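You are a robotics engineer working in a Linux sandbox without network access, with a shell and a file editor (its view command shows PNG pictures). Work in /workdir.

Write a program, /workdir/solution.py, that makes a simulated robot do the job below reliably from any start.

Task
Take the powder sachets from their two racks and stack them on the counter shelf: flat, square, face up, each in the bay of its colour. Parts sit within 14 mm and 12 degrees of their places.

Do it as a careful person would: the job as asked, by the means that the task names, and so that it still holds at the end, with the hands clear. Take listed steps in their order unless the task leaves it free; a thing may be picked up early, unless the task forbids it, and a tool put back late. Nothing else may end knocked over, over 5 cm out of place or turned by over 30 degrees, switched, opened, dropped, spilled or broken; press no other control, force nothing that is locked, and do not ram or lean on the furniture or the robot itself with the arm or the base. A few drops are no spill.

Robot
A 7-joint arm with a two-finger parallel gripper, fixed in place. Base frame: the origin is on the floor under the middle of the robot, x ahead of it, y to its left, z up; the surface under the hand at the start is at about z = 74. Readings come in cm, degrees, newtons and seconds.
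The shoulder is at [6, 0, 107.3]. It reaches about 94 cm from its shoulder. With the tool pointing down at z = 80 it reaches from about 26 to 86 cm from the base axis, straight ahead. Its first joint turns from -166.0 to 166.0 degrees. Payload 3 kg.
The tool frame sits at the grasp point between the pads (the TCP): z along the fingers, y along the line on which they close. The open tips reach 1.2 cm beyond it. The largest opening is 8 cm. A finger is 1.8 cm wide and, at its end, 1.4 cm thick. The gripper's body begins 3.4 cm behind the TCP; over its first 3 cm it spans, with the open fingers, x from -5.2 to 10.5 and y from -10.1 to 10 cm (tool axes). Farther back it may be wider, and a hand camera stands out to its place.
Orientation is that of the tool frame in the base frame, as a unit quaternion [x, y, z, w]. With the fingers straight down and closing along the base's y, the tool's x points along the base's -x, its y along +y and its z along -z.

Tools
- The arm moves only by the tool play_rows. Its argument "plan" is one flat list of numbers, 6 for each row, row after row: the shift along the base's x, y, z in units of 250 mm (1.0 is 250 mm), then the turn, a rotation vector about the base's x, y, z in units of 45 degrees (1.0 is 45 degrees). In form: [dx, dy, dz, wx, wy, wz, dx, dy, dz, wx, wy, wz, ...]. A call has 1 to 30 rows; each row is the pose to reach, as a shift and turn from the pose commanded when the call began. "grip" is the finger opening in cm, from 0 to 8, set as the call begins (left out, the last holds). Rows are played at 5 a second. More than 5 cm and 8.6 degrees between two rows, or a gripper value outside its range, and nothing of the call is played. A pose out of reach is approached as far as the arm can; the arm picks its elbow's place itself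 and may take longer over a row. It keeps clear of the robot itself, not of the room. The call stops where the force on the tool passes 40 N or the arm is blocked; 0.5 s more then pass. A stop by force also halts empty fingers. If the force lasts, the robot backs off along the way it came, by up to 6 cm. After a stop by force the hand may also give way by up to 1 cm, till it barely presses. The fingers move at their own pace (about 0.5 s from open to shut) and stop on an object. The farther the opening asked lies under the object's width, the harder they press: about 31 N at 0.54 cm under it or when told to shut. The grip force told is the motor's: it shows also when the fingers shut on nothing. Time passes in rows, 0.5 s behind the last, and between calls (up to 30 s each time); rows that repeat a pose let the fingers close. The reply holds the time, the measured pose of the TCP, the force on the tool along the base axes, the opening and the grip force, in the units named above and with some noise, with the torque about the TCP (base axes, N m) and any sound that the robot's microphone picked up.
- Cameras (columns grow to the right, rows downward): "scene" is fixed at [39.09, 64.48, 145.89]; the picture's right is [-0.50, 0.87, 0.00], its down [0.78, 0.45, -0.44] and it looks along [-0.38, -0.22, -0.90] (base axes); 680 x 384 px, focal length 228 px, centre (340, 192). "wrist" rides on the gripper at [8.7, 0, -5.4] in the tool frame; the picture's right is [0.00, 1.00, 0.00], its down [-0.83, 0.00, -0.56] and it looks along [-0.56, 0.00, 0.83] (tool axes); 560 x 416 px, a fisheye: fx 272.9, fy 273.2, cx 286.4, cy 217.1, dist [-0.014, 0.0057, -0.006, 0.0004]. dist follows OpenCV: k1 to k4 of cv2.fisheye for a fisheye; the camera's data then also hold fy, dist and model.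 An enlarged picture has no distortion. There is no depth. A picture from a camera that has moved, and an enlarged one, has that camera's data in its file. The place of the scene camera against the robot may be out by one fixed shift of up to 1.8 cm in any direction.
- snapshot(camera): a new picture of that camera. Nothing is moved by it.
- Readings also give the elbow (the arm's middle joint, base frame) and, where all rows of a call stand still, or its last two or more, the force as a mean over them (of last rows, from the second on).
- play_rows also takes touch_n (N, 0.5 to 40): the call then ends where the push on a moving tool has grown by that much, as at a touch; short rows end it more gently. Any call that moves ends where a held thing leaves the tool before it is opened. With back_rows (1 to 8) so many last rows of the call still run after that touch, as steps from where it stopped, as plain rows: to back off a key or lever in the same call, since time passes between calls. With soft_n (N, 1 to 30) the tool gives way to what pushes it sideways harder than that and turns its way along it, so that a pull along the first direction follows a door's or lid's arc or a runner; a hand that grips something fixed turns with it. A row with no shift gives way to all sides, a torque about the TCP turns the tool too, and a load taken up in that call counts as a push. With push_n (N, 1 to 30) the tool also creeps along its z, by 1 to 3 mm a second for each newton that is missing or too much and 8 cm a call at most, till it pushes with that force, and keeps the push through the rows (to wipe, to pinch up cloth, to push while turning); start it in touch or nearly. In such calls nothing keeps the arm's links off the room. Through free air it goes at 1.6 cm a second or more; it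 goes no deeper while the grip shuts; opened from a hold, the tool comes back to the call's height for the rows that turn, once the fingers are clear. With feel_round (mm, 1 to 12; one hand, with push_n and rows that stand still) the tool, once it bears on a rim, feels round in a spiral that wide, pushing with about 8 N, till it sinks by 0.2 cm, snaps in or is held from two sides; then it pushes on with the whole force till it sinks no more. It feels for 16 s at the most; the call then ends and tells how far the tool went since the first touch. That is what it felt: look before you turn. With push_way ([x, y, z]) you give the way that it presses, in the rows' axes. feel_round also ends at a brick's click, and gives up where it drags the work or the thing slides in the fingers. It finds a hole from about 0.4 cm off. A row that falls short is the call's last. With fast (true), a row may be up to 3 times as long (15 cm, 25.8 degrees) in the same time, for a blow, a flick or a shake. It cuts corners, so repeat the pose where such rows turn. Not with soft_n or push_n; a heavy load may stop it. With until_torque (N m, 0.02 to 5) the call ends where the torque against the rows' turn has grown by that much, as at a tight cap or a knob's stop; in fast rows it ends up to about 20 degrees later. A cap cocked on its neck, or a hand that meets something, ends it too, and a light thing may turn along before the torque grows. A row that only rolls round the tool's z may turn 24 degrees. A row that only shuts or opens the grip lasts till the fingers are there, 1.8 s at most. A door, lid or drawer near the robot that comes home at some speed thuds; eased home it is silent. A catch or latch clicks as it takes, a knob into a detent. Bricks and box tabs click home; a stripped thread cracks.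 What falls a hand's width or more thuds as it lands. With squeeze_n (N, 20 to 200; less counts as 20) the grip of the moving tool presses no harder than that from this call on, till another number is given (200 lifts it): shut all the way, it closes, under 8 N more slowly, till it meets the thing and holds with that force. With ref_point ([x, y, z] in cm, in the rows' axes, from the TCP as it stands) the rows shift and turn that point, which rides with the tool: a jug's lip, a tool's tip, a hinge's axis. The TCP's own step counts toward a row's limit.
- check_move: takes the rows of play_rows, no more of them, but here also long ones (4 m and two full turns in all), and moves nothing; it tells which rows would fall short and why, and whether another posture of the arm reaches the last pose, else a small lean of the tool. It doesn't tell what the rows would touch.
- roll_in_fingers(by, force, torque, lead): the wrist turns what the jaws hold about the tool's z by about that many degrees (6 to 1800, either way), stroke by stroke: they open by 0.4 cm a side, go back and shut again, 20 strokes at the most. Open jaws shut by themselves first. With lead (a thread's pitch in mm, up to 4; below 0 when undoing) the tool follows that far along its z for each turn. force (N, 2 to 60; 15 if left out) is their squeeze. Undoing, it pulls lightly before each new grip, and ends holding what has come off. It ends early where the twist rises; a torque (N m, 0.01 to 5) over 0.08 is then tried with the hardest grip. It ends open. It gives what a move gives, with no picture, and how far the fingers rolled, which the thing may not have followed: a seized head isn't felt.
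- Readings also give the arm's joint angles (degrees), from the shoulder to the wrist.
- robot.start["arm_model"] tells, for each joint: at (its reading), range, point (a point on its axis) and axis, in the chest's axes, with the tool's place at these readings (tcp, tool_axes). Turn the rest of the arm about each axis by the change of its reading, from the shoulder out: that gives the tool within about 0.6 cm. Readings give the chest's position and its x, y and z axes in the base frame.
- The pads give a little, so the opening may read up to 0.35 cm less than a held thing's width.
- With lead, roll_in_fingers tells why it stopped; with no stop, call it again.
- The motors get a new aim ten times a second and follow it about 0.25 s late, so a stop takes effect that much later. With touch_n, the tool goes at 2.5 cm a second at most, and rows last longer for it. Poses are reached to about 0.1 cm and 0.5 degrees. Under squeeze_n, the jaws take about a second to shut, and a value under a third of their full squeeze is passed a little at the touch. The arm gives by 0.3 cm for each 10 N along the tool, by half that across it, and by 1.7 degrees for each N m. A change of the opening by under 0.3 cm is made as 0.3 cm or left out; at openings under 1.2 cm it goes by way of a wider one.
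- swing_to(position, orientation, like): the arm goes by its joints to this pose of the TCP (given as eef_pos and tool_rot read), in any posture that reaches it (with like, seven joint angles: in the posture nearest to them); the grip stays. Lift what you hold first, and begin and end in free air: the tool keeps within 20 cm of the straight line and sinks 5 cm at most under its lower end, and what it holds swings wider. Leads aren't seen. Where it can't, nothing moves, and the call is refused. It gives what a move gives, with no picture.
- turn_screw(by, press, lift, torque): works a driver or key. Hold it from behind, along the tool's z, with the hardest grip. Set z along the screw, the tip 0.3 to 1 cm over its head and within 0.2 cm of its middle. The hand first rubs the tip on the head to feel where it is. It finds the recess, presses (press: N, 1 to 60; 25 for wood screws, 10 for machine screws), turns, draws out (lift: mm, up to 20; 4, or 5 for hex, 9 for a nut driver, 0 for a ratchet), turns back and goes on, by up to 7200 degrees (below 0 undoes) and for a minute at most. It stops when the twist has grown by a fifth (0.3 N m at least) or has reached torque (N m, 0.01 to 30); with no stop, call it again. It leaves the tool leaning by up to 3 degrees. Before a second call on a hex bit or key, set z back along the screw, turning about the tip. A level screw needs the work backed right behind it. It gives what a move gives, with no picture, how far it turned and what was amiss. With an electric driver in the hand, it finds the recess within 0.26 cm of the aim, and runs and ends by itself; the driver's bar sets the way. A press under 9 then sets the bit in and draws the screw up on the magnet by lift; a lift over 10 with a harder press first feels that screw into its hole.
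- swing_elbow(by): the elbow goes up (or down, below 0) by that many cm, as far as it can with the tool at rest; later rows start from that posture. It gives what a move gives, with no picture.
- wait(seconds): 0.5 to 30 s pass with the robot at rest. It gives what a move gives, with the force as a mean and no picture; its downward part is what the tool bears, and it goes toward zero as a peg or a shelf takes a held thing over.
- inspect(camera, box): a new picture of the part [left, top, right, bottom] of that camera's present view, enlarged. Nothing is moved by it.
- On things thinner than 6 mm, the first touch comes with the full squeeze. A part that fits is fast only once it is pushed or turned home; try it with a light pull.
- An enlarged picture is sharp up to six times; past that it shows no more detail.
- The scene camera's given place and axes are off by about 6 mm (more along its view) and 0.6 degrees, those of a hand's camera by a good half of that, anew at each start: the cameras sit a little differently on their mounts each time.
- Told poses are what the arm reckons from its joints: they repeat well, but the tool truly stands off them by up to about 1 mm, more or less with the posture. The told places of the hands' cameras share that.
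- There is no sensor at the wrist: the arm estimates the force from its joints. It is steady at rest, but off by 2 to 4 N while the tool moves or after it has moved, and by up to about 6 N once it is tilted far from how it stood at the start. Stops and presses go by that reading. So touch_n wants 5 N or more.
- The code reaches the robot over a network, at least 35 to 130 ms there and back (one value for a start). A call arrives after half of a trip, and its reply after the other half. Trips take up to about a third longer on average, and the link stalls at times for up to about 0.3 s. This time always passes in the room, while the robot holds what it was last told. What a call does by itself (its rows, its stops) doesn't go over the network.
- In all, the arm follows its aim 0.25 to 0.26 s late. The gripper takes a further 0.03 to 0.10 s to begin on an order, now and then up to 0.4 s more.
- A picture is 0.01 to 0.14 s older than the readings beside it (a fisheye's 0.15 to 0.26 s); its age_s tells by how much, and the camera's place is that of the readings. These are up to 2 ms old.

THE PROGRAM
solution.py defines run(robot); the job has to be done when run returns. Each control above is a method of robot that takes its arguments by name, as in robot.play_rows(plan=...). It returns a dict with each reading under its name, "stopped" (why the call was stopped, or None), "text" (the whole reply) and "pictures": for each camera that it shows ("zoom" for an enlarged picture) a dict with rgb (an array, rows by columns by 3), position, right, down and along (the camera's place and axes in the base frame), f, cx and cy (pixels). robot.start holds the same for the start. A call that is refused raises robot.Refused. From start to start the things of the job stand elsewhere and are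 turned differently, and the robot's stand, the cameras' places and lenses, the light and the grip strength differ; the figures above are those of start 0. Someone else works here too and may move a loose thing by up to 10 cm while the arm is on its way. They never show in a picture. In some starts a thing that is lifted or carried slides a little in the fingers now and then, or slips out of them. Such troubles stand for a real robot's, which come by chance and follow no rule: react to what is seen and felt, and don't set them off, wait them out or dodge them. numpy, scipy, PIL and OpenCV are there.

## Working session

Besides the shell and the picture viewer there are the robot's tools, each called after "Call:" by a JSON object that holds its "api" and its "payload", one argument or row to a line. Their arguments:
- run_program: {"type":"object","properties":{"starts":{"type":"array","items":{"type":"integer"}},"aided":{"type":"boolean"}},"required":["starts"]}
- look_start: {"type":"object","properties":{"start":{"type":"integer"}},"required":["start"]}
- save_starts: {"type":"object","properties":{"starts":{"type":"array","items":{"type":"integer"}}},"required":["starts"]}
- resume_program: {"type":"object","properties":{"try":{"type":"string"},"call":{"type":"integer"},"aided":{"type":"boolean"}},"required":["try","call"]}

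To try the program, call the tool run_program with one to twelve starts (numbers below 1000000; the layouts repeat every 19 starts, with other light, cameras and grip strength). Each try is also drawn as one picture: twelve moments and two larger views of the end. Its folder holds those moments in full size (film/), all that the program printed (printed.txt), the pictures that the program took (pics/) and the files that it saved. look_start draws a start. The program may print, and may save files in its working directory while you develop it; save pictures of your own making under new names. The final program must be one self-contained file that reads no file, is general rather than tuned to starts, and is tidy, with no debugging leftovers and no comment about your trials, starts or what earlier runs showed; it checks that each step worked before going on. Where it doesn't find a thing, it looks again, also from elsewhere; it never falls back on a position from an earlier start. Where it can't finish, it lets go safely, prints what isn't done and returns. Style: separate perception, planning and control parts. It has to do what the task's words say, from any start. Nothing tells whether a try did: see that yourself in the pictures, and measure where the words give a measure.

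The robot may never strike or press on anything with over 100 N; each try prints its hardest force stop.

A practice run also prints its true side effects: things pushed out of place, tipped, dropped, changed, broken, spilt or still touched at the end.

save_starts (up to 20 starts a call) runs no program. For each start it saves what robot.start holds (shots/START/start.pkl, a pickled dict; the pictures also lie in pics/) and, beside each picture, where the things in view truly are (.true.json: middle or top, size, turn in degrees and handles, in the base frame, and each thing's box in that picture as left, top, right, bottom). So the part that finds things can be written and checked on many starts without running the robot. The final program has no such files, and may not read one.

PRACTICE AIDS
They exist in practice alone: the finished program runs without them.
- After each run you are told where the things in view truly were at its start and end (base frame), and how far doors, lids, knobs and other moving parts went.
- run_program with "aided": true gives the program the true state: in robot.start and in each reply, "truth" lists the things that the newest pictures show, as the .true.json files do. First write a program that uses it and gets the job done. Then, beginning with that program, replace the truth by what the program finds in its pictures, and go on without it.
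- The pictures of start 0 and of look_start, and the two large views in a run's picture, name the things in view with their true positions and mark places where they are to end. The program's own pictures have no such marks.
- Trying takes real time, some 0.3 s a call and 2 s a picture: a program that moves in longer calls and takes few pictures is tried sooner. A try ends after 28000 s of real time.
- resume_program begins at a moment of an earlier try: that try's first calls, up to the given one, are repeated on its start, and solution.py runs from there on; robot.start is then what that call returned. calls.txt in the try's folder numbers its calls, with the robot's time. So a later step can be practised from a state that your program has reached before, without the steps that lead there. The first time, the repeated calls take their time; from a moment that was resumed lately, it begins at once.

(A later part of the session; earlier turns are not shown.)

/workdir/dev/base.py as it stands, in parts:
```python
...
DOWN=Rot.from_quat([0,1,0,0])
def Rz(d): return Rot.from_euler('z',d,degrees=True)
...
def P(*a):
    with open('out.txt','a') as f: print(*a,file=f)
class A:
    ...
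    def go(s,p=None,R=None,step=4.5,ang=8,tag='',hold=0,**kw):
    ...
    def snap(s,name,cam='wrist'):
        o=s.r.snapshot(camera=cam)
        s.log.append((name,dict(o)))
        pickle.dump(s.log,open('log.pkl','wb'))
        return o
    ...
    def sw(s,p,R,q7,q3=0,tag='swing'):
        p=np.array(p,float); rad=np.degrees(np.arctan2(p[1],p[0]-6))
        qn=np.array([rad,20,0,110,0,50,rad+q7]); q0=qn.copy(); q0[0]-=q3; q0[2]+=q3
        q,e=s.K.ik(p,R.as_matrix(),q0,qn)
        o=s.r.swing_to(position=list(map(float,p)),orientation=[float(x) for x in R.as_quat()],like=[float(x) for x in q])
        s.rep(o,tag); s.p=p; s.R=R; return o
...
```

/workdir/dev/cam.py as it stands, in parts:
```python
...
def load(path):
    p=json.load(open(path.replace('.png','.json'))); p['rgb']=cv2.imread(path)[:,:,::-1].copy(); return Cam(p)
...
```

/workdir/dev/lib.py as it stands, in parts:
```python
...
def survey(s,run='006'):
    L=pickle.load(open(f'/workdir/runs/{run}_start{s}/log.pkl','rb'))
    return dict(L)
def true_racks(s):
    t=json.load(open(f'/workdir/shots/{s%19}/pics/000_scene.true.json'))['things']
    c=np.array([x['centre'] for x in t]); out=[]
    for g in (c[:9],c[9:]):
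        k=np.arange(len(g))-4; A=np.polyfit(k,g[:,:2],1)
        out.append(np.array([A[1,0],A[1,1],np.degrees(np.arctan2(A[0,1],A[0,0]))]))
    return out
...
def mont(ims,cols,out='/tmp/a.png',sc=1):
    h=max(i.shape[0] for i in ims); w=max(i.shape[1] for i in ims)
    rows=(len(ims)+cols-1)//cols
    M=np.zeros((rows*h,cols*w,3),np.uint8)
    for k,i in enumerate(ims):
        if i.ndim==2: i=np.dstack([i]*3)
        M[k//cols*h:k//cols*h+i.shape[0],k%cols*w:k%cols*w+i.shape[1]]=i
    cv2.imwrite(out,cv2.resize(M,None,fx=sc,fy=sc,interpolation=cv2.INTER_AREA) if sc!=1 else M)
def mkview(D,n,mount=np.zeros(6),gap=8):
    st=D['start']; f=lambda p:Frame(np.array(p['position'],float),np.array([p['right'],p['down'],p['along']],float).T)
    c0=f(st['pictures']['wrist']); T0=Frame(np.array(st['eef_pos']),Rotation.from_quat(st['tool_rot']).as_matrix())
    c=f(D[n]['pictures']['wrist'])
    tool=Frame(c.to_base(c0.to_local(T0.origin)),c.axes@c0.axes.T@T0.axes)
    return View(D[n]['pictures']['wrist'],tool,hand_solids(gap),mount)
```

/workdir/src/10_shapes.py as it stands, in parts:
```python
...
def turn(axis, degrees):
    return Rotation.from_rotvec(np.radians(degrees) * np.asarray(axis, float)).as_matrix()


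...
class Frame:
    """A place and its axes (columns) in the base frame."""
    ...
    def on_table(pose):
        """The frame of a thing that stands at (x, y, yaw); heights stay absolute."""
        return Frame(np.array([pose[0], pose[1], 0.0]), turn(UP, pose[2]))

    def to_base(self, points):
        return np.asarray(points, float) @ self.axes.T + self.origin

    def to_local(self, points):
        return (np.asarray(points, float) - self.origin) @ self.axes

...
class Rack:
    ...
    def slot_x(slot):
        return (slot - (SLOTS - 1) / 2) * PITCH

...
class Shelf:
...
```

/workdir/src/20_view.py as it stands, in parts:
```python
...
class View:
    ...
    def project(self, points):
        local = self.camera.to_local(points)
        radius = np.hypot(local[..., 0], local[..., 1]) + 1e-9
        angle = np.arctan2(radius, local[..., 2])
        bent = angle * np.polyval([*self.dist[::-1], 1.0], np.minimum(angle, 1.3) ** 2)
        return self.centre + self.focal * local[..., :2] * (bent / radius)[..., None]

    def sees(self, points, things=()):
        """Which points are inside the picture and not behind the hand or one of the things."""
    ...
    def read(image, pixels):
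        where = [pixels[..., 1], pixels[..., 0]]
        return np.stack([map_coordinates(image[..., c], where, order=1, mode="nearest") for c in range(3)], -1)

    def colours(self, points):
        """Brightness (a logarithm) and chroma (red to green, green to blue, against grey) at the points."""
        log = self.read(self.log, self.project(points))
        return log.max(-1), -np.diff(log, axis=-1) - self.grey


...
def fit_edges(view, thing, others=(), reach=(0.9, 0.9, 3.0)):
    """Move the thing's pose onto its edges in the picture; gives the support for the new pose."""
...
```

View /tmp/a.png

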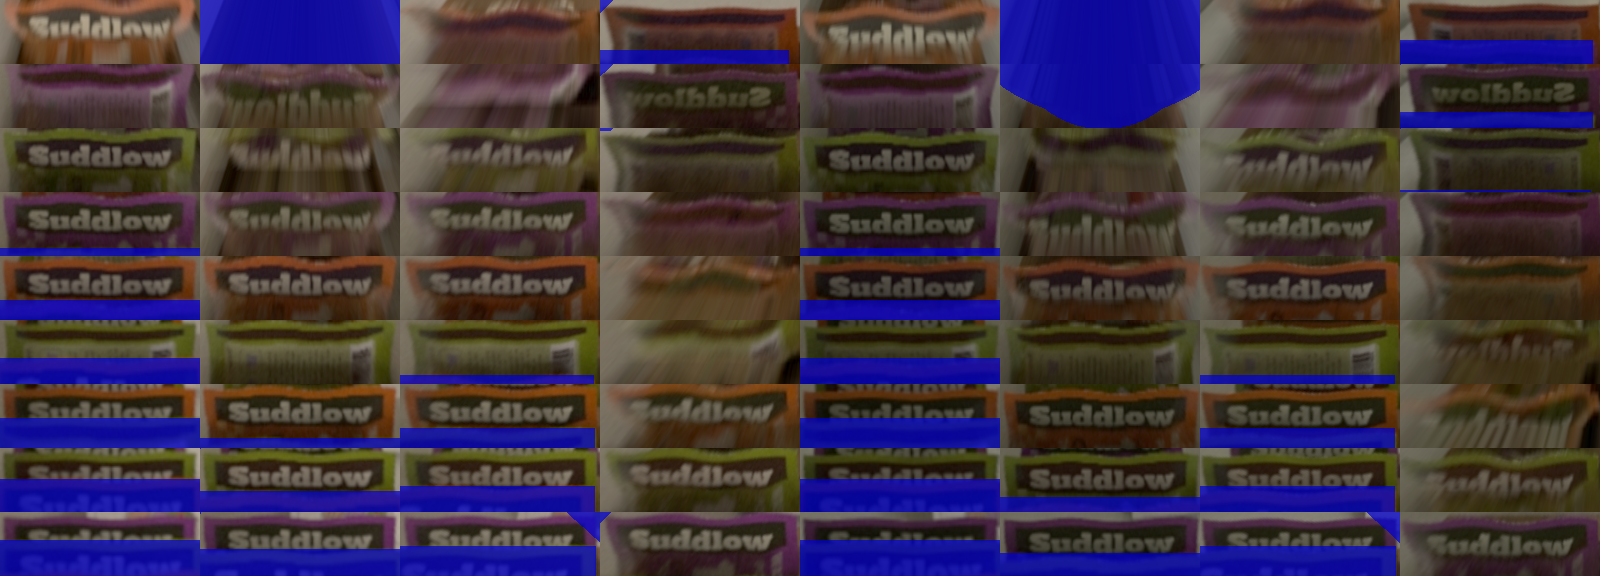

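View /workdir/start0/pics/000_scene.png

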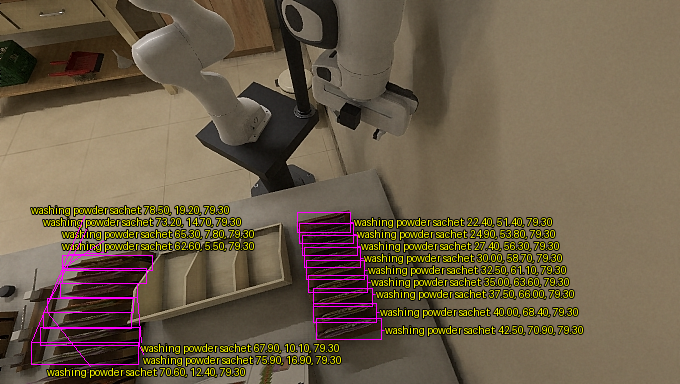

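```bash
cd /workdir; cat > /tmp/v1.py <<'E'
exec(open('/workdir/dev/lib.py').read())
D=survey(0)
ims=[cv2.cvtColor(np.asarray(D[n]['pictures']['wrist']['rgb'],np.uint8),cv2.COLOR_RGB2BGR) for n in ('over','shelf0','shelf180','Rtop','Rfront','Rfront2','Rhov1','Lhov6','Ltop') if n in D]
mont(ims,3,'/tmp/a.png',1)
st=D['start']
print(st.keys()); print(st['arm_model'])
print(st['text'][:1500])
E
python3 /tmp/v1.py; cat runs/006_start5/out.txt
```

```text
dict_keys(['stopped', 'text', 'time', 'eef_pos', 'tool_rot', 'force', 'torque', 'finger_gap', 'grip_force', 'joint angles', 'elbow', 'chest position', 'chest axes', 'truth', 'pictures', 'arm_model'])
{'at': [73.48, -4.43, 15.53, 123.46, 1.36, 60.8, 88.31], 'range': [[-164.0, 164.0], [-99.0, 99.0], [-164.0, 164.0], [6.0, 174.0], [-164.0, 164.0], [-33.0, 179.0], [-209.0, 119.0]], 'point': [[6.0, 0.0, 0.0], [6.0, 0.0, 0.0], [5.31, -2.34, 31.51], [5.44, 5.88, 32.12], [6.35, 43.42, 20.6], [6.35, 43.42, 20.6], [6.62, 52.22, 9.9]], 'axis': [[0.0, 0.0, 1.0], [-0.9587, 0.2844, 0.0], [-0.022, -0.0741, 0.997], [-0.9996, 0.018, -0.0207], [0.0258, 0.8727, -0.4876], [-0.9996, 0.0296, 0.0], [0.0, 0.0004, -1.0]], 'slides': [False, False, False, False, False, False, False], 'tcp': [6.62, 52.22, -0.1], 'tool_axes': [[-1.0, 0.0, 0.0], [0.0, 1.0, 0.0004], [0.0, 0.0004, -1.0]]}
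time: 0.0
eef_pos: [6.63, 52.22, 107.19]
tool_rot: [0.0, 1.0, 0.0, 0.0]
force: [0.0, 0.0, 0.0]
torque: [0.0, 0.0, 0.0]
finger_gap: 8.0
grip_force: 0.1
joint angles: [73.5, -4.4, 15.5, 123.5, 1.4, 60.8, 88.3]
elbow: [5.4, 5.92, 139.38]
chest position: [-0.01, 0.02, 107.28]
chest axes: [[1.0, 0.0, 0.0], [0.0, 1.0, 0.0], [0.0, 0.0, 1.0]]
over 2.9 [40.44, 16.05, 107.99] F [-1.2, 1.4, -1.9] g 8.0 0.0 q [24, -30, 0, 147, 0, 63, 0] 
 3.9 [40.45, 16.05, 107.98] F [-0.2, 1.4, -3.2] g 8.0 0.0 q [24, -30, 0, 147, 0, 63, 0]  mean force: [-0.2, 1.36, -3.17]
shelf0 6.4 [46.67, 45.68, 104.02] F [-0.8, -0.3, -1.8] g 8.0 0.0 q [46, 17, 2, 99, 1, 72, 9] 
 7.4 [46.68, 45.64, 104.02] F [-0.7, -0.2, -2.0] g 8.0 0.0 q [46, 17, 2, 99, 1, 72, 9]  mean force: [-0.8, -0.25, -1.99]
shelf180 12.6 [49.06, 47.55, 97.04] F [1.4, 0.4, -2.8] g 8.0 0.0 q [44, 22, 4, 104, -2, 55, -170] 
 13.6 [49.05, 47.56, 97.05] F [1.3, 0.4, -2.8] g 8.0 0.1 q [44, 22, 4, 104, -2, 55, -170]  mean force: [1.37, 0.37, -2.8]
shelf90 16.8 [51.5, 44.43, 102.0] F [-1.0, -1.2, -2.8] g 8.0 0.0 q [46, 18, -2, 102, 0, 60, -84] 
 17.8 [51.51, 44.44, 102.0] F [-0.9, -1.2, -2.8] g 8.0 0.0 q [46, 18, -2, 102, 0, 60, -85]  mean force: [-0.88, -1.2, -2.89]
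Rtop 20.2 [69.56, 24.96, 103.97] F [0.2, 0.3, -2.4] g 8.0 0.0 q [25, 36, -2, 68, -5, 89, -24] 
 21.2 [69.54, 25.0, 103.98] F [0.0, 0.4, -2.5] g 8.0 0.0 q [25, 36, -2, 68, -5, 89, -24]  mean force: [0.07, 0.39, -2.43]
Rfront 23.6 [62.27, 16.85, 95.98] F [-0.8, -0.9, -1.7] g 8.0 0.1 q [18, 14, -2, 117, 1, 49, -32] 
 24.6 [62.27, 16.86, 95.96] F [-0.9, -0.9, -1.8] g 8.0 0.0 q [18, 14, -2, 117, 0, 49, -32]  mean force: [-0.84, -0.94, -1.75]
Rfront2 26.4 [70.26, 25.8, 95.99] F [-1.0, -0.4, -4.3] g 8.0 0.0 q [22, 32, 0, 90, 0, 58, -26] 
 27.4 [70.25, 25.76, 95.99] F [-1.3, -0.1, -3.8] g 8.0 0.0 q [22, 31, 0, 90, 0, 58, -26]  mean force: [-1.34, -0.07, -3.88]
Rhov1 30.6 [61.21, 15.72, 96.05] F [0.8, 0.1, -2.1] g 8.0 0.1 q [12, 12, 4, 120, -1, 48, -121] 
 31.7 [61.21, 15.73, 96.03] F [0.9, 0.1, -2.2] g 8.0 0.1 q [12, 12, 4, 120, -1, 48, -121]  mean force: [0.85, 0.09, -2.17]
Rhov6 33.8 [72.9, 28.75, 95.97] F [0.2, -1.6, -3.3] g 8.0 0.0 q [23, 38, 0, 79, 0, 63, -115] 
 34.9 [72.9, 28.72, 95.99] F [0.1, -1.7, -3.2] g 8.0 0.1 q [23, 38, 0, 79, 0, 63, -115]  mean force: [0.14, -1.72, -3.22]
refused Ltop it found no way there; nothing moved
Lfront 39.3 [23.64, 64.94, 95.99] F [1.1, -0.3, -2.2] g 8.0 0.1 q [75, 28, 0, 96, 0, 56, 28] 
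 40.4 [23.62, 64.95, 95.99] F [1.0, -0.2, -2.3] g 8.0 0.1 q [75, 28, 0, 96, 0, 56, 28]  mean force: [0.95, -0.27, -2.37]
Lfront2 42.2 [31.1, 71.72, 96.0] F [0.3, 0.8, -2.2] g 8.0 0.1 q [71, 46, 0, 66, 0, 68, 24] 
 43.2 [31.1, 71.72, 96.0] F [0.2, 0.7, -2.3] g 8.0 0.1 q [71, 46, 0, 66, 0, 68, 24]  mean force: [0.26, 0.76, -2.23]
Lhov1 46.2 [22.61, 63.86, 95.96] F [0.3, 0.2, -2.4] g 8.0 0.0 q [76, 26, -1, 100, 0, 54, -62] 
 47.3 [22.58, 63.87, 96.0] F [-0.3, 0.9, -2.6] g 8.0 0.0 q [76, 26, -1, 100, 0, 54, -62]  mean force: [-0.34, 0.93, -2.56]
Lhov6 49.2 [32.55, 71.23, 96.0] F [0.0, -0.2, -3.8] g 8.0 0.0 q [70, 46, -1, 66, 0, 68, -68] 
 50.3 [32.53, 71.23, 96.03] F [-0.2, -0.3, -3.6] g 8.0 0.0 q [70, 46, -1, 66, 0, 68, -68]  mean force: [-0.22, -0.29, -3.53]
shelfend 55.2 [46.45, 50.64, 102.03] F [-0.3, 0.6, -3.4] g 8.0 0.1 q [53, 20, -1, 100, 0, 60, 102] 
 56.3 [46.46, 50.66, 102.02] F [-0.3, 0.6, -3.4] g 8.0 0.1 q [53, 20, -1, 100, 0, 60, 102]  mean force: [-0.3, 0.62, -3.38]
```

View /tmp/a.png

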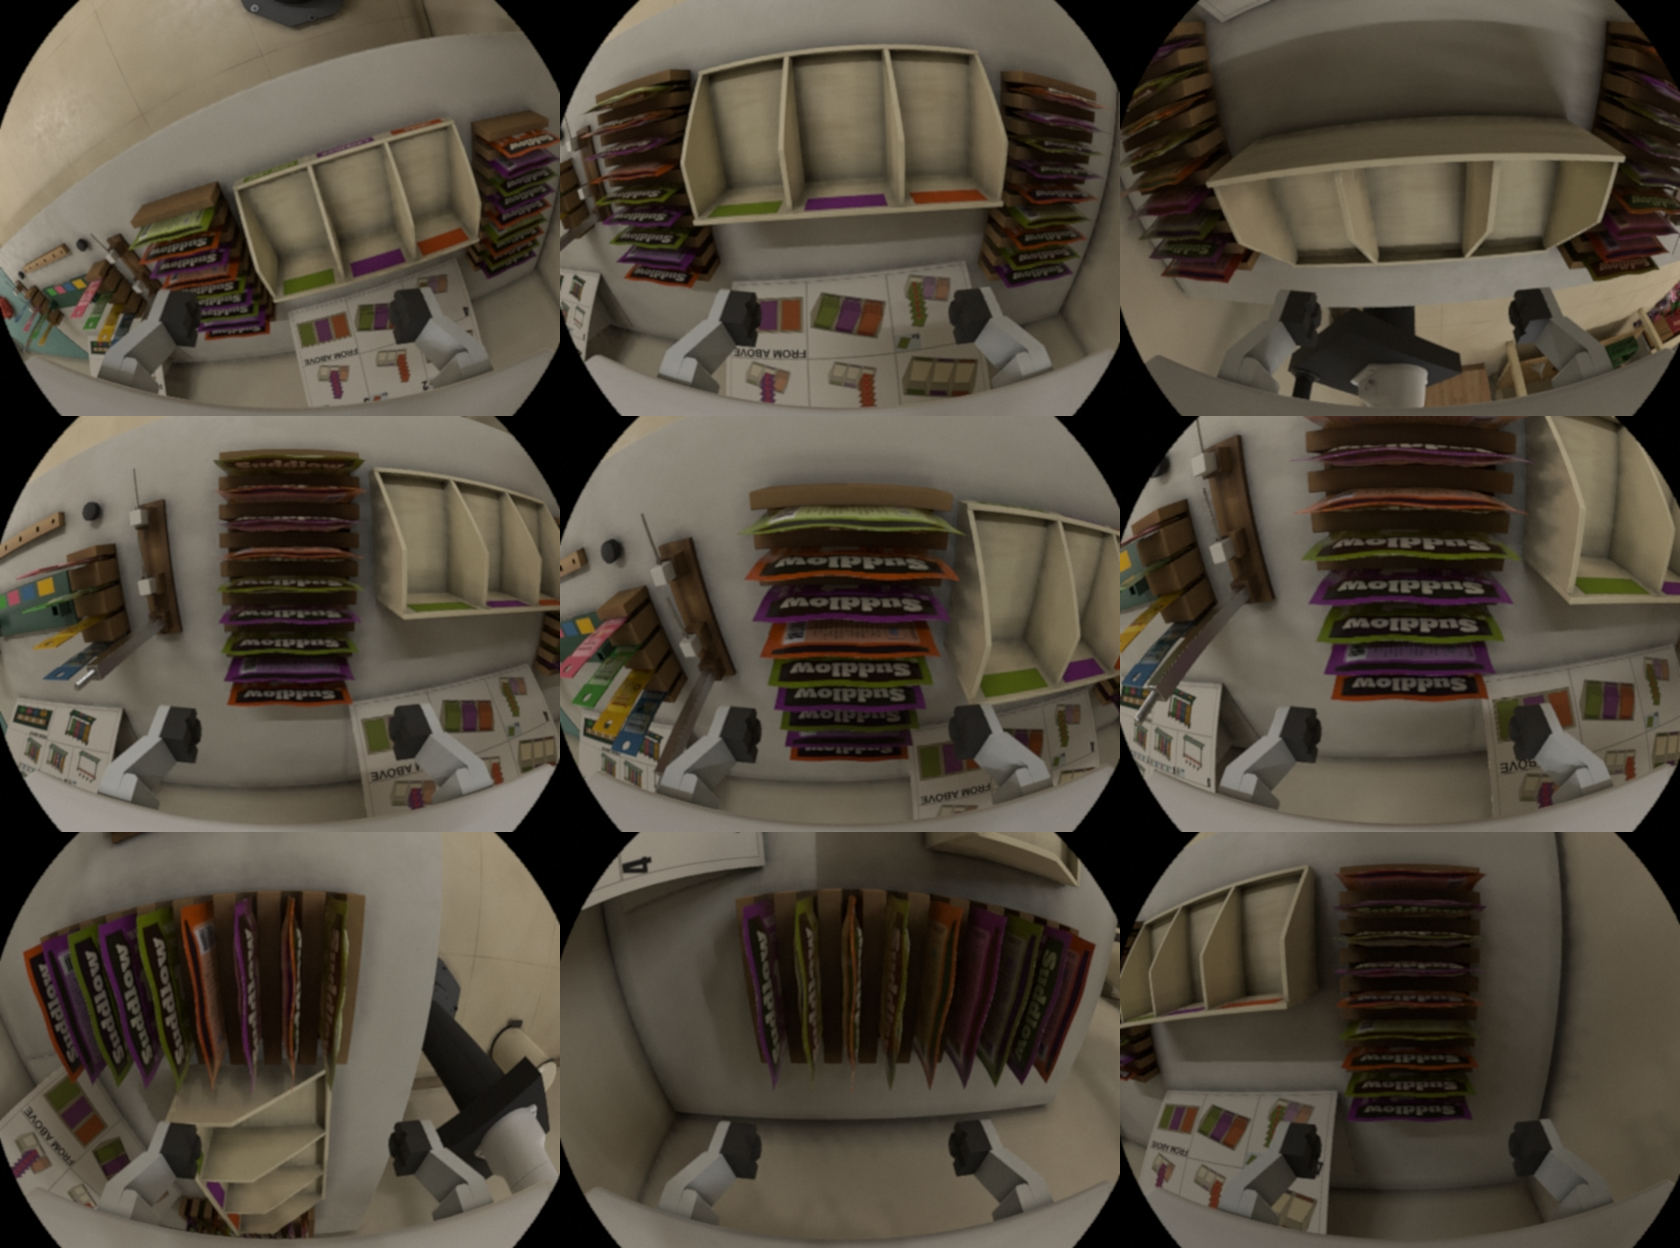

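```bash
cd /workdir; cat > /tmp/r.py <<'E'
exec(open('/workdir/dev/lib.py').read())
def wristdist(p,z):
    c=p-z*20.7; s=np.array([6,0,107.3])-c
    a=s@z; r=np.linalg.norm(s-a*z)
    return np.hypot(a,r-8.8)
for s in range(19):
    R=true_racks(s); out=f'{s:2d}'
    for pose in R:
        F=Frame.on_table(pose)
        side=np.sign(F.to_local([6,0,0])[1])
        d0=[wristdist(F.to_base([Rack.slot_x(k),0,83]),-UP) for k in range(9)]
        out+=f' | psi {pose[2]:5.1f} shoulder at {F.to_local([6,0,0])[:2].round(0)} n>70.8: {sum(d>70.8 for d in d0)} '
        for u,phi,be in ((0,0,0),(3,0,0),(3,20,0),(6.5,20,0),(6.5,35,0),(7,45,0),(3,20,4)):
            z=F.axes@turn([0,1,0],-be)@turn([1,0,0],-side*phi)@(-UP)
            out+=f' {max(wristdist(F.to_base([14,side*u,h]),z) for h in (83,90)):.1f}'
    print(out)
E
python3 /tmp/r.py
```

```text
 0 | psi  44.1 shoulder at [-62. -26.] n>70.8: 1  71.0 70.1 68.5 67.9 67.5 67.5 67.3 | psi  40.7 shoulder at [-60.  33.] n>70.8: 1  72.7 71.5 69.4 68.4 67.6 67.3 68.2
 1 | psi  46.2 shoulder at [-45. -37.] n>70.8: 0  60.6 59.1 56.1 54.7 53.5 53.0 55.1 | psi  48.1 shoulder at [-55.  27.] n>70.8: 0  65.3 64.3 62.5 61.7 61.3 61.2 61.3
 2 | psi  34.9 shoulder at [-49. -36.] n>70.8: 0  63.8 62.3 59.6 58.3 57.3 56.8 58.5 | psi  49.6 shoulder at [-52.  44.] n>70.8: 1  70.9 69.3 66.1 64.5 63.1 62.4 65.1
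 3 | psi  60.2 shoulder at [-57. -26.] n>70.8: 0  67.3 66.3 64.6 63.9 63.4 63.4 63.4 | psi  48.2 shoulder at [-45.  30.] n>70.8: 0  57.2 55.9 53.6 52.5 51.8 51.6 52.5
 4 | psi  -7.1 shoulder at [-39. -44.] n>70.8: 0  59.7 57.8 54.2 52.4 50.7 49.9 53.2 | psi -14.9 shoulder at [-51.  16.] n>70.8: 0  58.4 57.7 56.8 56.5 56.7 57.2 55.5
 5 | psi  46.9 shoulder at [-68. -32.] n>70.8: 3  79.6 78.6 76.7 75.8 75.2 75.0 75.5 | psi  48.1 shoulder at [-59.  31.] n>70.8: 0  70.5 69.4 67.4 66.5 65.8 65.6 66.2
 6 | psi  46.3 shoulder at [-50. -24.] n>70.8: 0  60.0 59.0 57.4 56.7 56.4 56.5 56.2 | psi  40.2 shoulder at [-49.  38.] n>70.8: 0  64.9 63.4 60.5 59.2 58.0 57.5 59.4
 7 | psi  34.6 shoulder at [-54. -40.] n>70.8: 0  70.2 68.7 65.8 64.4 63.1 62.6 64.7 | psi  42.1 shoulder at [-70.  31.] n>70.8: 3  80.5 79.5 77.6 76.8 76.2 76.0 76.4
 8 | psi  40.5 shoulder at [-48. -42.] n>70.8: 0  65.8 64.2 61.0 59.5 58.1 57.4 60.0 | psi  50.7 shoulder at [-46.  36.] n>70.8: 0  61.5 60.0 57.3 55.9 54.9 54.4 56.2
 9 | psi  49.3 shoulder at [-65. -38.] n>70.8: 3  79.0 77.7 75.3 74.2 73.2 72.7 74.2 | psi  33.9 shoulder at [-69.  13.] n>70.8: 2  75.0 74.6 74.1 74.1 74.4 75.0 72.8
10 | psi  53.6 shoulder at [-68. -30.] n>70.8: 3  78.2 77.2 75.4 74.7 74.1 73.9 74.2 | psi  55.4 shoulder at [-55.  34.] n>70.8: 0  68.2 66.9 64.5 63.4 62.5 62.1 63.3
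11 | psi  36.1 shoulder at [-58. -27.] n>70.8: 0  67.6 66.6 64.9 64.1 63.7 63.6 63.7 | psi  56.9 shoulder at [-43.  58.] n>70.8: 2  73.2 71.1 66.8 64.6 62.5 61.3 66.0
12 | psi -12.9 shoulder at [-31. -50.] n>70.8: 0  58.7 56.5 52.1 49.8 47.8 46.7 51.3 | psi  -2.0 shoulder at [-43.  22.] n>70.8: 0  52.2 51.1 49.4 48.8 48.5 48.7 48.2
13 | psi  33.2 shoulder at [-49. -54.] n>70.8: 2  73.9 72.0 68.1 66.1 64.2 63.2 67.2 | psi  42.7 shoulder at [-65.  21.] n>70.8: 1  73.3 72.6 71.4 71.0 70.9 71.1 70.1
14 | psi  38.4 shoulder at [-52. -39.] n>70.8: 0  67.7 66.2 63.3 61.9 60.7 60.2 62.2 | psi  32.3 shoulder at [-60.  23.] n>70.8: 0  68.9 68.0 66.6 66.1 65.9 66.0 65.4
15 | psi  47.4 shoulder at [-56. -31.] n>70.8: 0  68.1 67.0 64.8 63.9 63.2 63.0 63.7 | psi  46.2 shoulder at [-64.  31.] n>70.8: 2  75.0 73.9 72.0 71.1 70.5 70.3 70.8
16 | psi  51.5 shoulder at [-58. -23.] n>70.8: 0  66.9 66.0 64.5 64.0 63.7 63.8 63.3 | psi  45.8 shoulder at [-53.  33.] n>70.8: 0  65.6 64.3 61.9 60.9 60.0 59.7 60.8
17 | psi  31.0 shoulder at [-40. -44.] n>70.8: 0  60.3 58.5 54.9 53.1 51.5 50.6 53.9 | psi  37.3 shoulder at [-54.  25.] n>70.8: 0  63.6 62.6 60.9 60.1 59.7 59.7 59.7
18 | psi  45.5 shoulder at [-62. -29.] n>70.8: 1  72.3 71.2 69.4 68.6 68.1 67.9 68.2 | psi  45.1 shoulder at [-57.  35.] n>70.8: 0  70.5 69.2 66.7 65.6 64.7 64.3 65.6
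```

```bash
cd /workdir; python3 -c "
import json
t=json.load(open('shots/7/pics/000_scene.true.json'))
print({k:v for k,v in t.items() if k!='things'}); print(t['things'][0])
import pickle
L=pickle.load(open('runs/005_start4/log.pkl','rb'))
for x in L[-1][1]['truth'][-3:]: print(x)
for x in L[-2][1]['truth'][-3:]: print(x)
"
cat > dev/e5.py <<'E'
def run(robot):
    a=A(robot); Z=np.array([0,0,1.])
    c=np.array([t['centre'] for t in robot.start['truth'] if t['name'].endswith('sachet')])[:16]
    g=c[9:]; ax=g[-1]-g[0]; ax/=np.linalg.norm(ax); psi=np.degrees(np.arctan2(ax[1],ax[0])); lf=np.array([-ax[1],ax[0],0])
    c0=g[0]+Z*4.8
    R=Rz(psi+90)*DOWN
    def tr(o):
        for t in o.get('truth',[]):
            if 'rack' in t['name'] or t.get('foot_top_z',[0,0])[1]>84.3: P('   T',t['name'],t['centre'],t['yaw'],t.get('tilt'),t.get('foot_top_z'))
    a.sw(c0+Z*14,R,-psi-90)
    tr(a.snap('a'))
    a.go(c0+Z*3,grip=2.2)
    a.go(c0-Z*1.5,step=1,touch_n=8)
    a.go(grip=0,hold=4,tag='shut')
    for k in range(3):
        a.go(a.p-ax*0.5,step=.25,touch_n=15,hold=2,tag='pull')
    tr(a.snap('b'))
    a.go(c0-Z*1.5,step=.25,touch_n=15,hold=2,tag='back')
    a.go(grip=2.2,hold=3)
    a.go(c0+Z*14)
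    tr(a.snap('c'))
    for slot,be,d in ((2,10,0.5),(4,20,0.3)):
        c1=c0+ax*3.5*slot
        Rb=Rot.from_rotvec(-np.radians(be)*lf)*R
        a.go(c1+Z*6,Rb,grip=2.4,tag=f'beta {be}')
        a.go(c1-Z*d,step=1,touch_n=8,tag='down')
        a.go(grip=0,hold=4,tag='shut'); P(a.last['torque'])
        tr(a.snap('g'))
        for k in range(6):
            a.go(a.p+Z*1,step=.5,touch_n=20,hold=2,tag='up'); P(a.last['torque'])
        tr(a.snap('h')); a.snap('s','scene')
        break
E
cat dev/kin.py dev/base.py dev/e5.py > solution.py
```

```text
{'time_s': 0.0}
{'name': 'washing powder sachet', 'centre': [15.8, 55.8, 79.3], 'size': [9.6, 15.5, 1.4], 'yaw': 0.0, 'tilt': 90, 'foot_top_z': [74.5, 84.1], 'box': [444, 296, 459, 384]}
{'name': 'washing powder sachet', 'centre': [57.9, -30.7, 79.3], 'size': [9.6, 15.5, 1.4], 'yaw': 62.0, 'tilt': 90, 'foot_top_z': [74.5, 84.1]}
{'name': 'washing powder sachet', 'centre': [61.3, -31.6, 79.3], 'size': [9.6, 15.5, 1.4], 'yaw': 62.0, 'tilt': 90, 'foot_top_z': [74.5, 84.1]}
{'name': 'washing powder sachet', 'centre': [64.7, -32.5, 79.3], 'size': [9.6, 15.5, 1.4], 'yaw': 62.0, 'tilt': 90, 'foot_top_z': [74.5, 84.1]}
{'name': 'washing powder sachet', 'centre': [57.9, -30.7, 79.3], 'size': [9.6, 15.5, 1.4], 'yaw': 62.0, 'tilt': 90, 'foot_top_z': [74.5, 84.1]}
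{'name': 'washing powder sachet', 'centre': [61.3, -31.6, 79.3], 'size': [9.6, 15.5, 1.4], 'yaw': 62.0, 'tilt': 90, 'foot_top_z': [74.5, 84.1]}
{'name': 'washing powder sachet', 'centre': [64.7, -32.5, 79.3], 'size': [9.6, 15.5, 1.4], 'yaw': 62.0, 'tilt': 90, 'foot_top_z': [74.5, 84.1]}
```

Call:
{"api": "run_program", "payload": {
  "starts": [7],
  "aided": true
}}

```text
start 7: the program ran to its end; ended at 34 s after 25 calls; force stops 0; side effects: st purple is still touched; picture: runs/007_start7/film.png
truly, at the start (base frame, cm): washing powder sachet middle [15.8, 55.8, 79.3], turned 0.0 degrees; washing powder sachet middle [18.7, 57.8, 79.3], turned 0.0 degrees; washing powder sachet middle [21.5, 59.8, 79.3], turned 0.0 degrees; washing powder sachet middle [24.4, 61.8, 79.3], turned 0.0 degrees; washing powder sachet middle [27.3, 63.8, 79.3], turned 0.0 degrees; washing powder sachet middle [30.2, 65.7, 79.3], turned 0.0 degrees; washing powder sachet middle [33.0, 67.7, 79.3], turned 0.0 degrees; washing powder sachet middle [35.9, 69.7, 79.3], turned 0.0 degrees; washing powder sachet middle [38.8, 71.7, 79.3], turned 0.0 degrees; washing powder sachet middle [68.1, 14.2, 79.3], turned 0.0 degrees; washing powder sachet middle [70.7, 16.5, 79.3], turned 0.0 degrees; washing powder sachet middle [73.3, 18.9, 79.3], turned 0.0 degrees; washing powder sachet middle [75.9, 21.2, 79.3], turned 0.0 degrees; washing powder sachet middle [78.5, 23.6, 79.3], turned 0.0 degrees; washing powder sachet middle [81.1, 25.9, 79.3], turned 0.0 degrees; washing powder sachet middle [83.7, 28.3, 79.3], turned 0.0 degrees
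truly, at the end (base frame, cm): washing powder sachet middle [15.8, 55.8, 79.3], turned 0.0 degrees; washing powder sachet middle [18.7, 57.8, 79.3], turned 0.0 degrees; washing powder sachet middle [21.5, 59.8, 79.3], turned 0.0 degrees; washing powder sachet middle [24.4, 61.8, 79.3], turned 0.0 degrees; washing powder sachet middle [27.3, 63.8, 79.3], turned 0.0 degrees; washing powder sachet middle [30.2, 65.7, 79.3], turned 0.0 degrees; washing powder sachet middle [33.0, 67.7, 79.3], turned 0.0 degrees; washing powder sachet middle [35.9, 69.7, 79.3], turned 0.0 degrees; washing powder sachet middle [38.8, 71.7, 79.3], turned 0.0 degrees; washing powder sachet middle [68.1, 14.2, 79.3], turned -140.0 degrees; washing powder sachet middle [70.7, 16.6, 79.3], turned -140.0 degrees; washing powder sachet middle [73.4, 19.1, 85.3], turned -137.0 degrees; washing powder sachet middle [75.8, 21.2, 79.3], turned -140.0 degrees; washing powder sachet middle [78.4, 23.5, 79.3], turned -140.0 degrees; washing powder sachet middle [81.1, 25.9, 79.3], turned -140.0 degrees; washing powder sachet middle [83.7, 28.3, 79.3], turned -140.0 degrees
```

```bash
cd /workdir; cat runs/007_start7/out.txt
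```

```text
swing 5.0 [68.14, 14.2, 98.1] F [0.4, 0.7, 1.9] g 7.99 0.0 q [13, 20, 0, 104, 0, 55, -119] 
 6.3 [68.09, 14.2, 87.05] F [0.5, -0.1, 1.7] g 2.23 0.1 q [12, 30, 0, 108, 0, 43, -119] 
 8.7 [68.08, 14.18, 82.66] F [0.6, 1.1, 2.7] g 2.23 0.0 q [12, 35, 1, 107, -1, 38, -118] 
shut 10.4 [68.07, 14.17, 82.62] F [0.7, 1.0, 2.7] g 1.2 41.7 q [12, 35, 1, 107, -1, 38, -118]  mean force: [0.76, 0.98, 2.69]
pull 11.8 [67.76, 13.96, 82.67] F [2.8, 3.3, 1.7] g 1.2 42.1 q [12, 34, 1, 108, -1, 37, -119]  mean force: [3.01, 3.35, 1.85]
pull 13.2 [67.41, 13.61, 82.61] F [2.3, 2.8, 2.2] g 1.2 41.4 q [12, 34, 1, 109, -1, 37, -119]  mean force: [2.44, 2.88, 2.16]
pull 14.5 [67.06, 13.24, 82.64] F [2.3, 2.8, 1.5] g 1.2 41.9 q [11, 33, 1, 110, -1, 36, -120]  mean force: [2.22, 2.91, 1.42]
back 16.7 [68.03, 14.14, 82.6] F [-2.2, -1.3, 1.8] g 1.2 42.0 q [12, 35, 1, 107, -1, 38, -118]  mean force: [-2.03, -1.22, 1.82]
 18.1 [68.08, 14.21, 82.6] F [0.0, 0.6, 1.0] g 2.2 0.0 q [12, 35, 1, 107, -1, 38, -119]  mean force: [-0.27, 0.38, 1.05]
 19.4 [68.08, 14.12, 98.1] F [1.6, 0.4, 1.4] g 2.2 0.1 q [10, 20, 3, 105, -1, 55, -119] 
beta 10 20.8 [73.34, 18.89, 90.13] F [-0.1, -0.3, -0.5] g 2.51 0.1 q [10, 34, 5, 99, 2, 39, -119] 
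down 24.2 [73.29, 18.87, 83.77] F [0.3, 0.9, 2.7] g 2.51 0.2 q [11, 40, 4, 99, 4, 33, -120] stopped in row 7: the force on the tool changed by as much as was asked; the commanded pose now lies on the row's line, as far along as the tool got stopped in row 7: the force on the tool changed by as much as was asked; the commanded pose now lies on the row's line, as far along as the tool got
shut 26.0 [73.29, 18.88, 83.75] F [0.5, 1.5, 3.0] g 1.12 42.0 q [11, 40, 4, 99, 4, 33, -120]  mean force: [0.4, 1.36, 2.94]
[-0.13, 0.07, 0.03]
up 27.4 [73.27, 18.87, 84.77] F [0.1, 2.0, 1.3] g 1.12 41.4 q [11, 39, 4, 99, 4, 34, -120]  mean force: [0.07, 2.0, 1.39]
[-0.2, 0.0, -0.03]
up 28.8 [73.29, 18.9, 85.76] F [0.8, 1.1, 1.3] g 1.12 42.2 q [11, 38, 4, 99, 3, 34, -120]  mean force: [0.84, 1.16, 1.28]
[-0.11, 0.24, -0.13]
up 30.1 [73.3, 18.9, 86.74] F [0.5, 1.3, 0.7] g 1.12 42.2 q [11, 37, 4, 99, 3, 35, -120]  mean force: [0.4, 1.28, 0.74]
[-0.17, 0.06, 0.0]
up 31.5 [73.3, 18.91, 87.76] F [0.5, 0.9, 0.7] g 1.12 42.2 q [11, 36, 4, 99, 3, 36, -120]  mean force: [0.47, 0.9, 0.71]
[-0.05, 0.03, -0.04]
up 32.8 [73.31, 18.93, 88.74] F [0.3, 1.3, 0.4] g 1.12 41.8 q [11, 35, 5, 99, 3, 37, -120]  mean force: [0.26, 1.3, 0.49]
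[-0.15, 0.03, -0.05]
up 34.2 [73.29, 18.94, 89.7] F [0.7, 0.8, -0.3] g 1.12 42.2 q [11, 34, 5, 99, 3, 38, -120]  mean force: [0.69, 0.87, -0.15]
[0.01, 0.26, 0.09]
   T washing powder sachet [73.4, 19.1, 85.3] -137.0 87 [80.5, 90.2]
```

View /workdir/runs/007_start7/film.png

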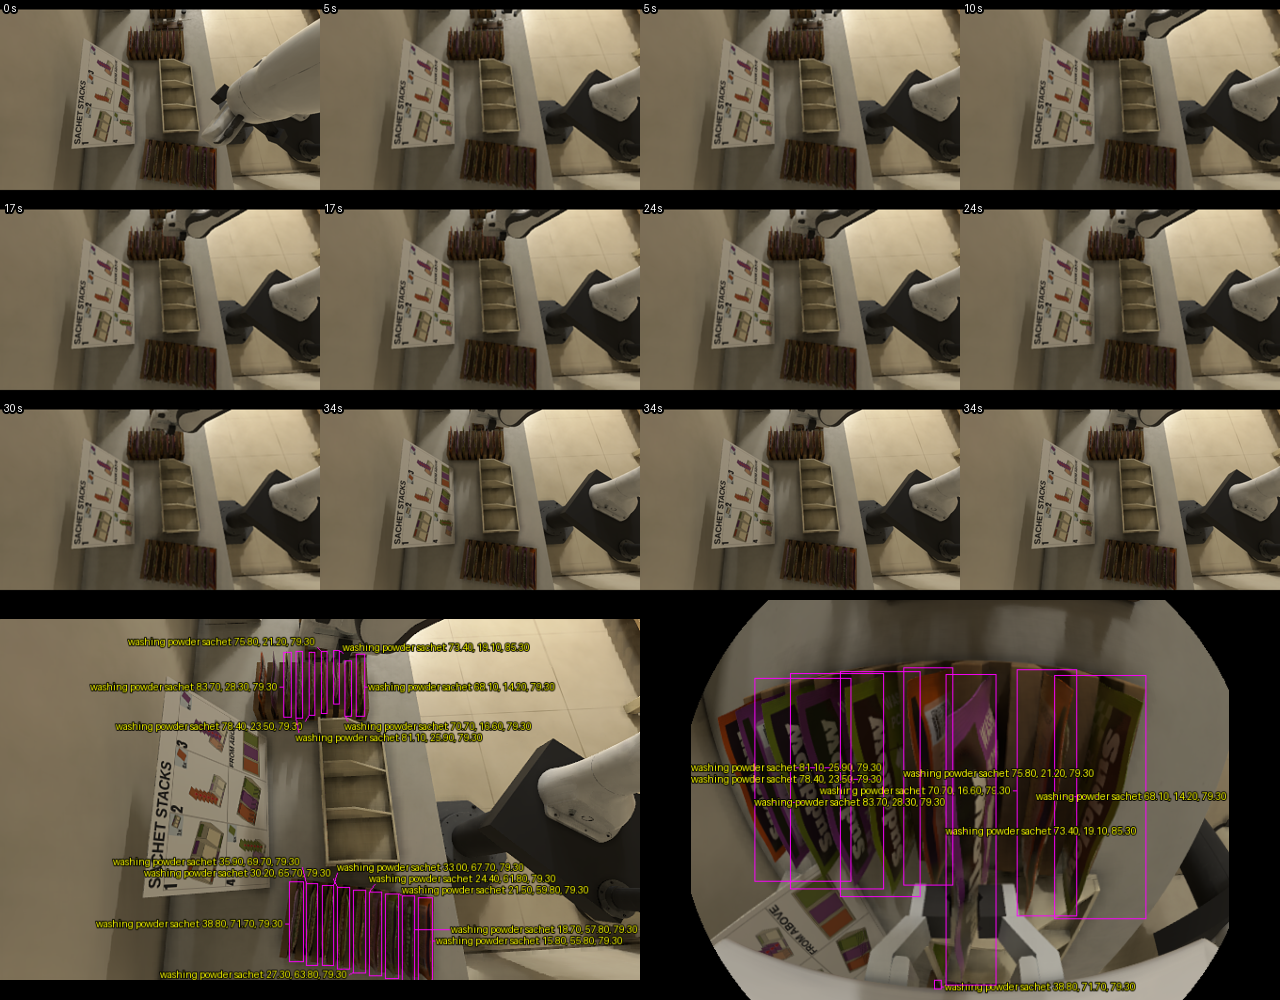

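```bash
cd /workdir; cat > /tmp/t.py <<'E'
exec(open('/workdir/dev/lib.py').read())
ims=[]
for s in (5,7,9,10,15,13):
    st=pickle.load(open(f'shots/{s}/start.pkl','rb')); p=st['pictures']['scene']
    F=Frame(np.array(p['position'],float),np.array([p['right'],p['down'],p['along']],float).T)
    xs=np.arange(-10,120,0.25); ys=np.arange(110,-20,-0.25)
    P=np.stack([*np.meshgrid(xs,ys),np.full((len(ys),len(xs)),74.)],-1)
    L=F.to_local(P); u=p['cx']+p['f']*L[...,0]/L[...,2]; v=p['cy']+p['f']*L[...,1]/L[...,2]
    im=cv2.remap(np.asarray(p['rgb'],np.uint8)[:,:,::-1].copy(),u.astype(np.float32),v.astype(np.float32),cv2.INTER_LINEAR)
    im=(255*(im/255)**.7).astype(np.uint8)
    px=lambda q:(int((q[0]+10)*4),int((110-q[1])*4))
    for pose in true_racks(s):
        R=Frame.on_table(pose)
        c=[px(R.to_base([a,b,0])) for a,b in ((-16.3,-8.15),(16.3,-8.15),(16.3,8.15),(-16.3,8.15))]
        cv2.polylines(im,[np.array(c)],True,(0,255,255),1)
        for d in (5,10,15): cv2.circle(im,px(R.to_base([-16.3-d,0,0])),2,(0,0,255),-1)
    cv2.circle(im,px((6,0)),80*4,(255,255,0),1)
    cv2.putText(im,str(s),(5,20),0,.7,(0,255,255),2)
    ims.append(im)
mont(ims,3)
E
python3 /tmp/t.py
```

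```text
(no output)
```

View /tmp/a.png

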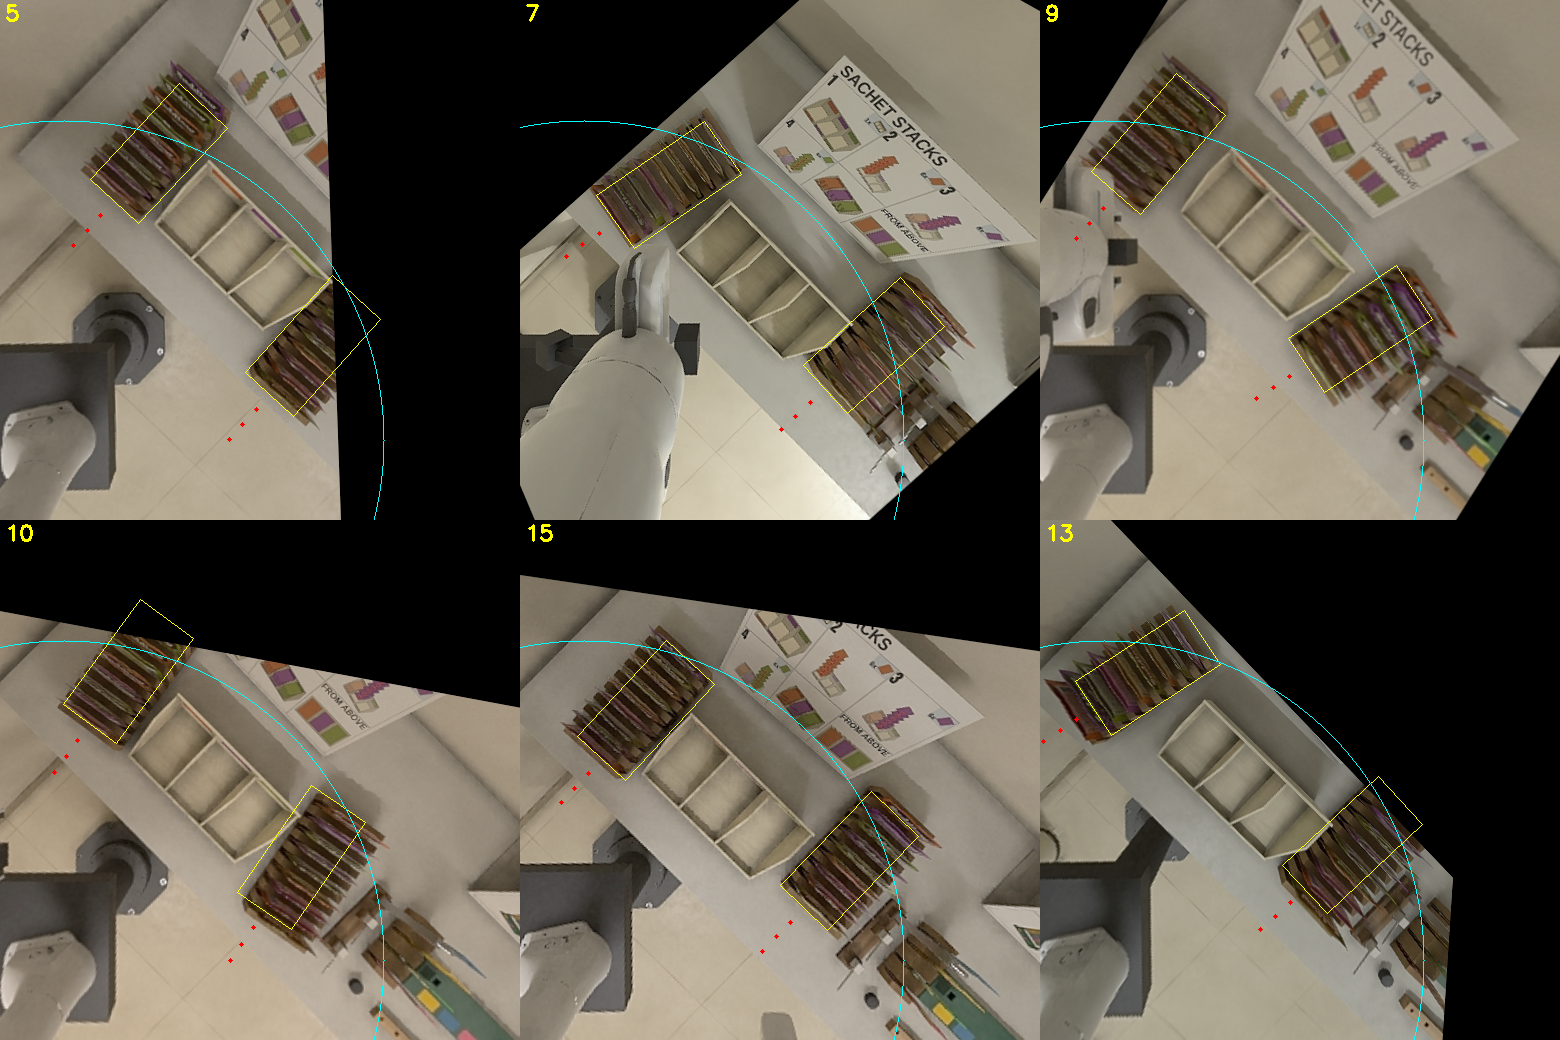

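```bash
cd /workdir; cat > /tmp/c.py <<'E'
exec(open('/workdir/dev/lib.py').read())
cal=pickle.load(open('/tmp/cal.pkl','rb'))
out={}
for s in (0,1,5,9,11,12,13):
    D=survey(s); mount,sp=cal[s]
    for n,pose in zip('LR',true_racks(s)):
        for v in ('hov1','hov6','front','front2','top'):
            if n+v not in D: continue
            view=mkview(D,n+v,mount); r=Rack(pose.copy()); sup=fit_edges(view,r,[Shelf(sp)])
            out[s,n,v]=(view,r)
pickle.dump({k:(r.pose) for k,(v,r) in out.items()},open('/tmp/rp.pkl','wb'))
E
python3 /tmp/c.py
cat > /tmp/c2.py <<'E'
exec(open('/workdir/dev/lib.py').read())
cal=pickle.load(open('/tmp/cal.pkl','rb')); rp=pickle.load(open('/tmp/rp.pkl','rb'))
TRUE={'R':'gOPoGPGpO','L':'OpGPOgOGP'}
CH=np.array([(0.72,0.75),(0.71,-0.79),(-0.17,1.02),(0.3,0.35),(0,0)])
rows=[];DD={}
for (s,n,v),pose in rp.items():
    if not v.startswith('hov'): continue
    D=DD.setdefault(s,None) or survey(s); DD[s]=D
    view=mkview(D,n+v,cal[s][0]); r=Rack(pose); F=Frame.on_table(pose); cam=F.to_local(view.camera.origin)
    for k in range(9):
        x=r.slot_x(k); off=cam[0]-x; side=np.sign(off)
        d,y=np.meshgrid(np.arange(1.3,2.8,.15),np.arange(-4.5,4.5,.1),indexing='ij')
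        P=F.to_base(np.stack([x+side*0.52+0*d,y,SACHET_TOP-d],-1))
        seen=view.sees(P,[r]); lg=view.read(view.log,view.project(P))
        w=lg.mean(-1); hp=w-uniform_filter1d(w,21,axis=1)
        con=np.sqrt((hp[seen]**2).mean()) if seen.any() else 0
        ww=w[seen]; rng=np.diff(np.percentile(ww,[15,90]))[0] if seen.any() else 0
        t=TRUE[n][k]; front=(t.isupper())==(side<0)
        d,y=np.meshgrid(np.arange(0.1,0.65,.1),np.arange(-7,7,.2),indexing='ij')
        P=F.to_base(np.stack([x+0*d,y,SACHET_TOP-d],-1)); ch=view.colours(P)[1]
        se=view.sees(P)
        m=np.median(ch[se],0) if se.any() else np.zeros(2)
        rows.append((s,abs(off),seen.mean(),front,con,rng,'OPG'.index(t.upper()),*m,se.mean()))
R=np.array(rows,float); np.save('/tmp/R.npy',R)
import matplotlib; matplotlib.use('Agg'); import matplotlib.pyplot as plt
f,a=plt.subplots(1,3,figsize=(16,5))
g=R[:,2]>.8
for i in (0,1): a[i].scatter(R[g,1]+np.random.randn(g.sum())*.2,R[g,4+i],c=R[g,3],s=8,cmap='coolwarm')
g=R[:,9]>.8
a[2].scatter(R[g,7],R[g,8],c=[['orange','purple','green'][int(i)] for i in R[g,6]],s=np.where(R[g,1]<2,40,6))
plt.savefig('/tmp/a.png')
E
python3 /tmp/c2.py
```

```text
Traceback (most recent call last):
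  File "/tmp/c2.py", line 25, in <module>
    import matplotlib; matplotlib.use('Agg'); import matplotlib.pyplot as plt
    ^^^^^^^^^^^^^^^^^
ModuleNotFoundError: No module named 'matplotlib'
```

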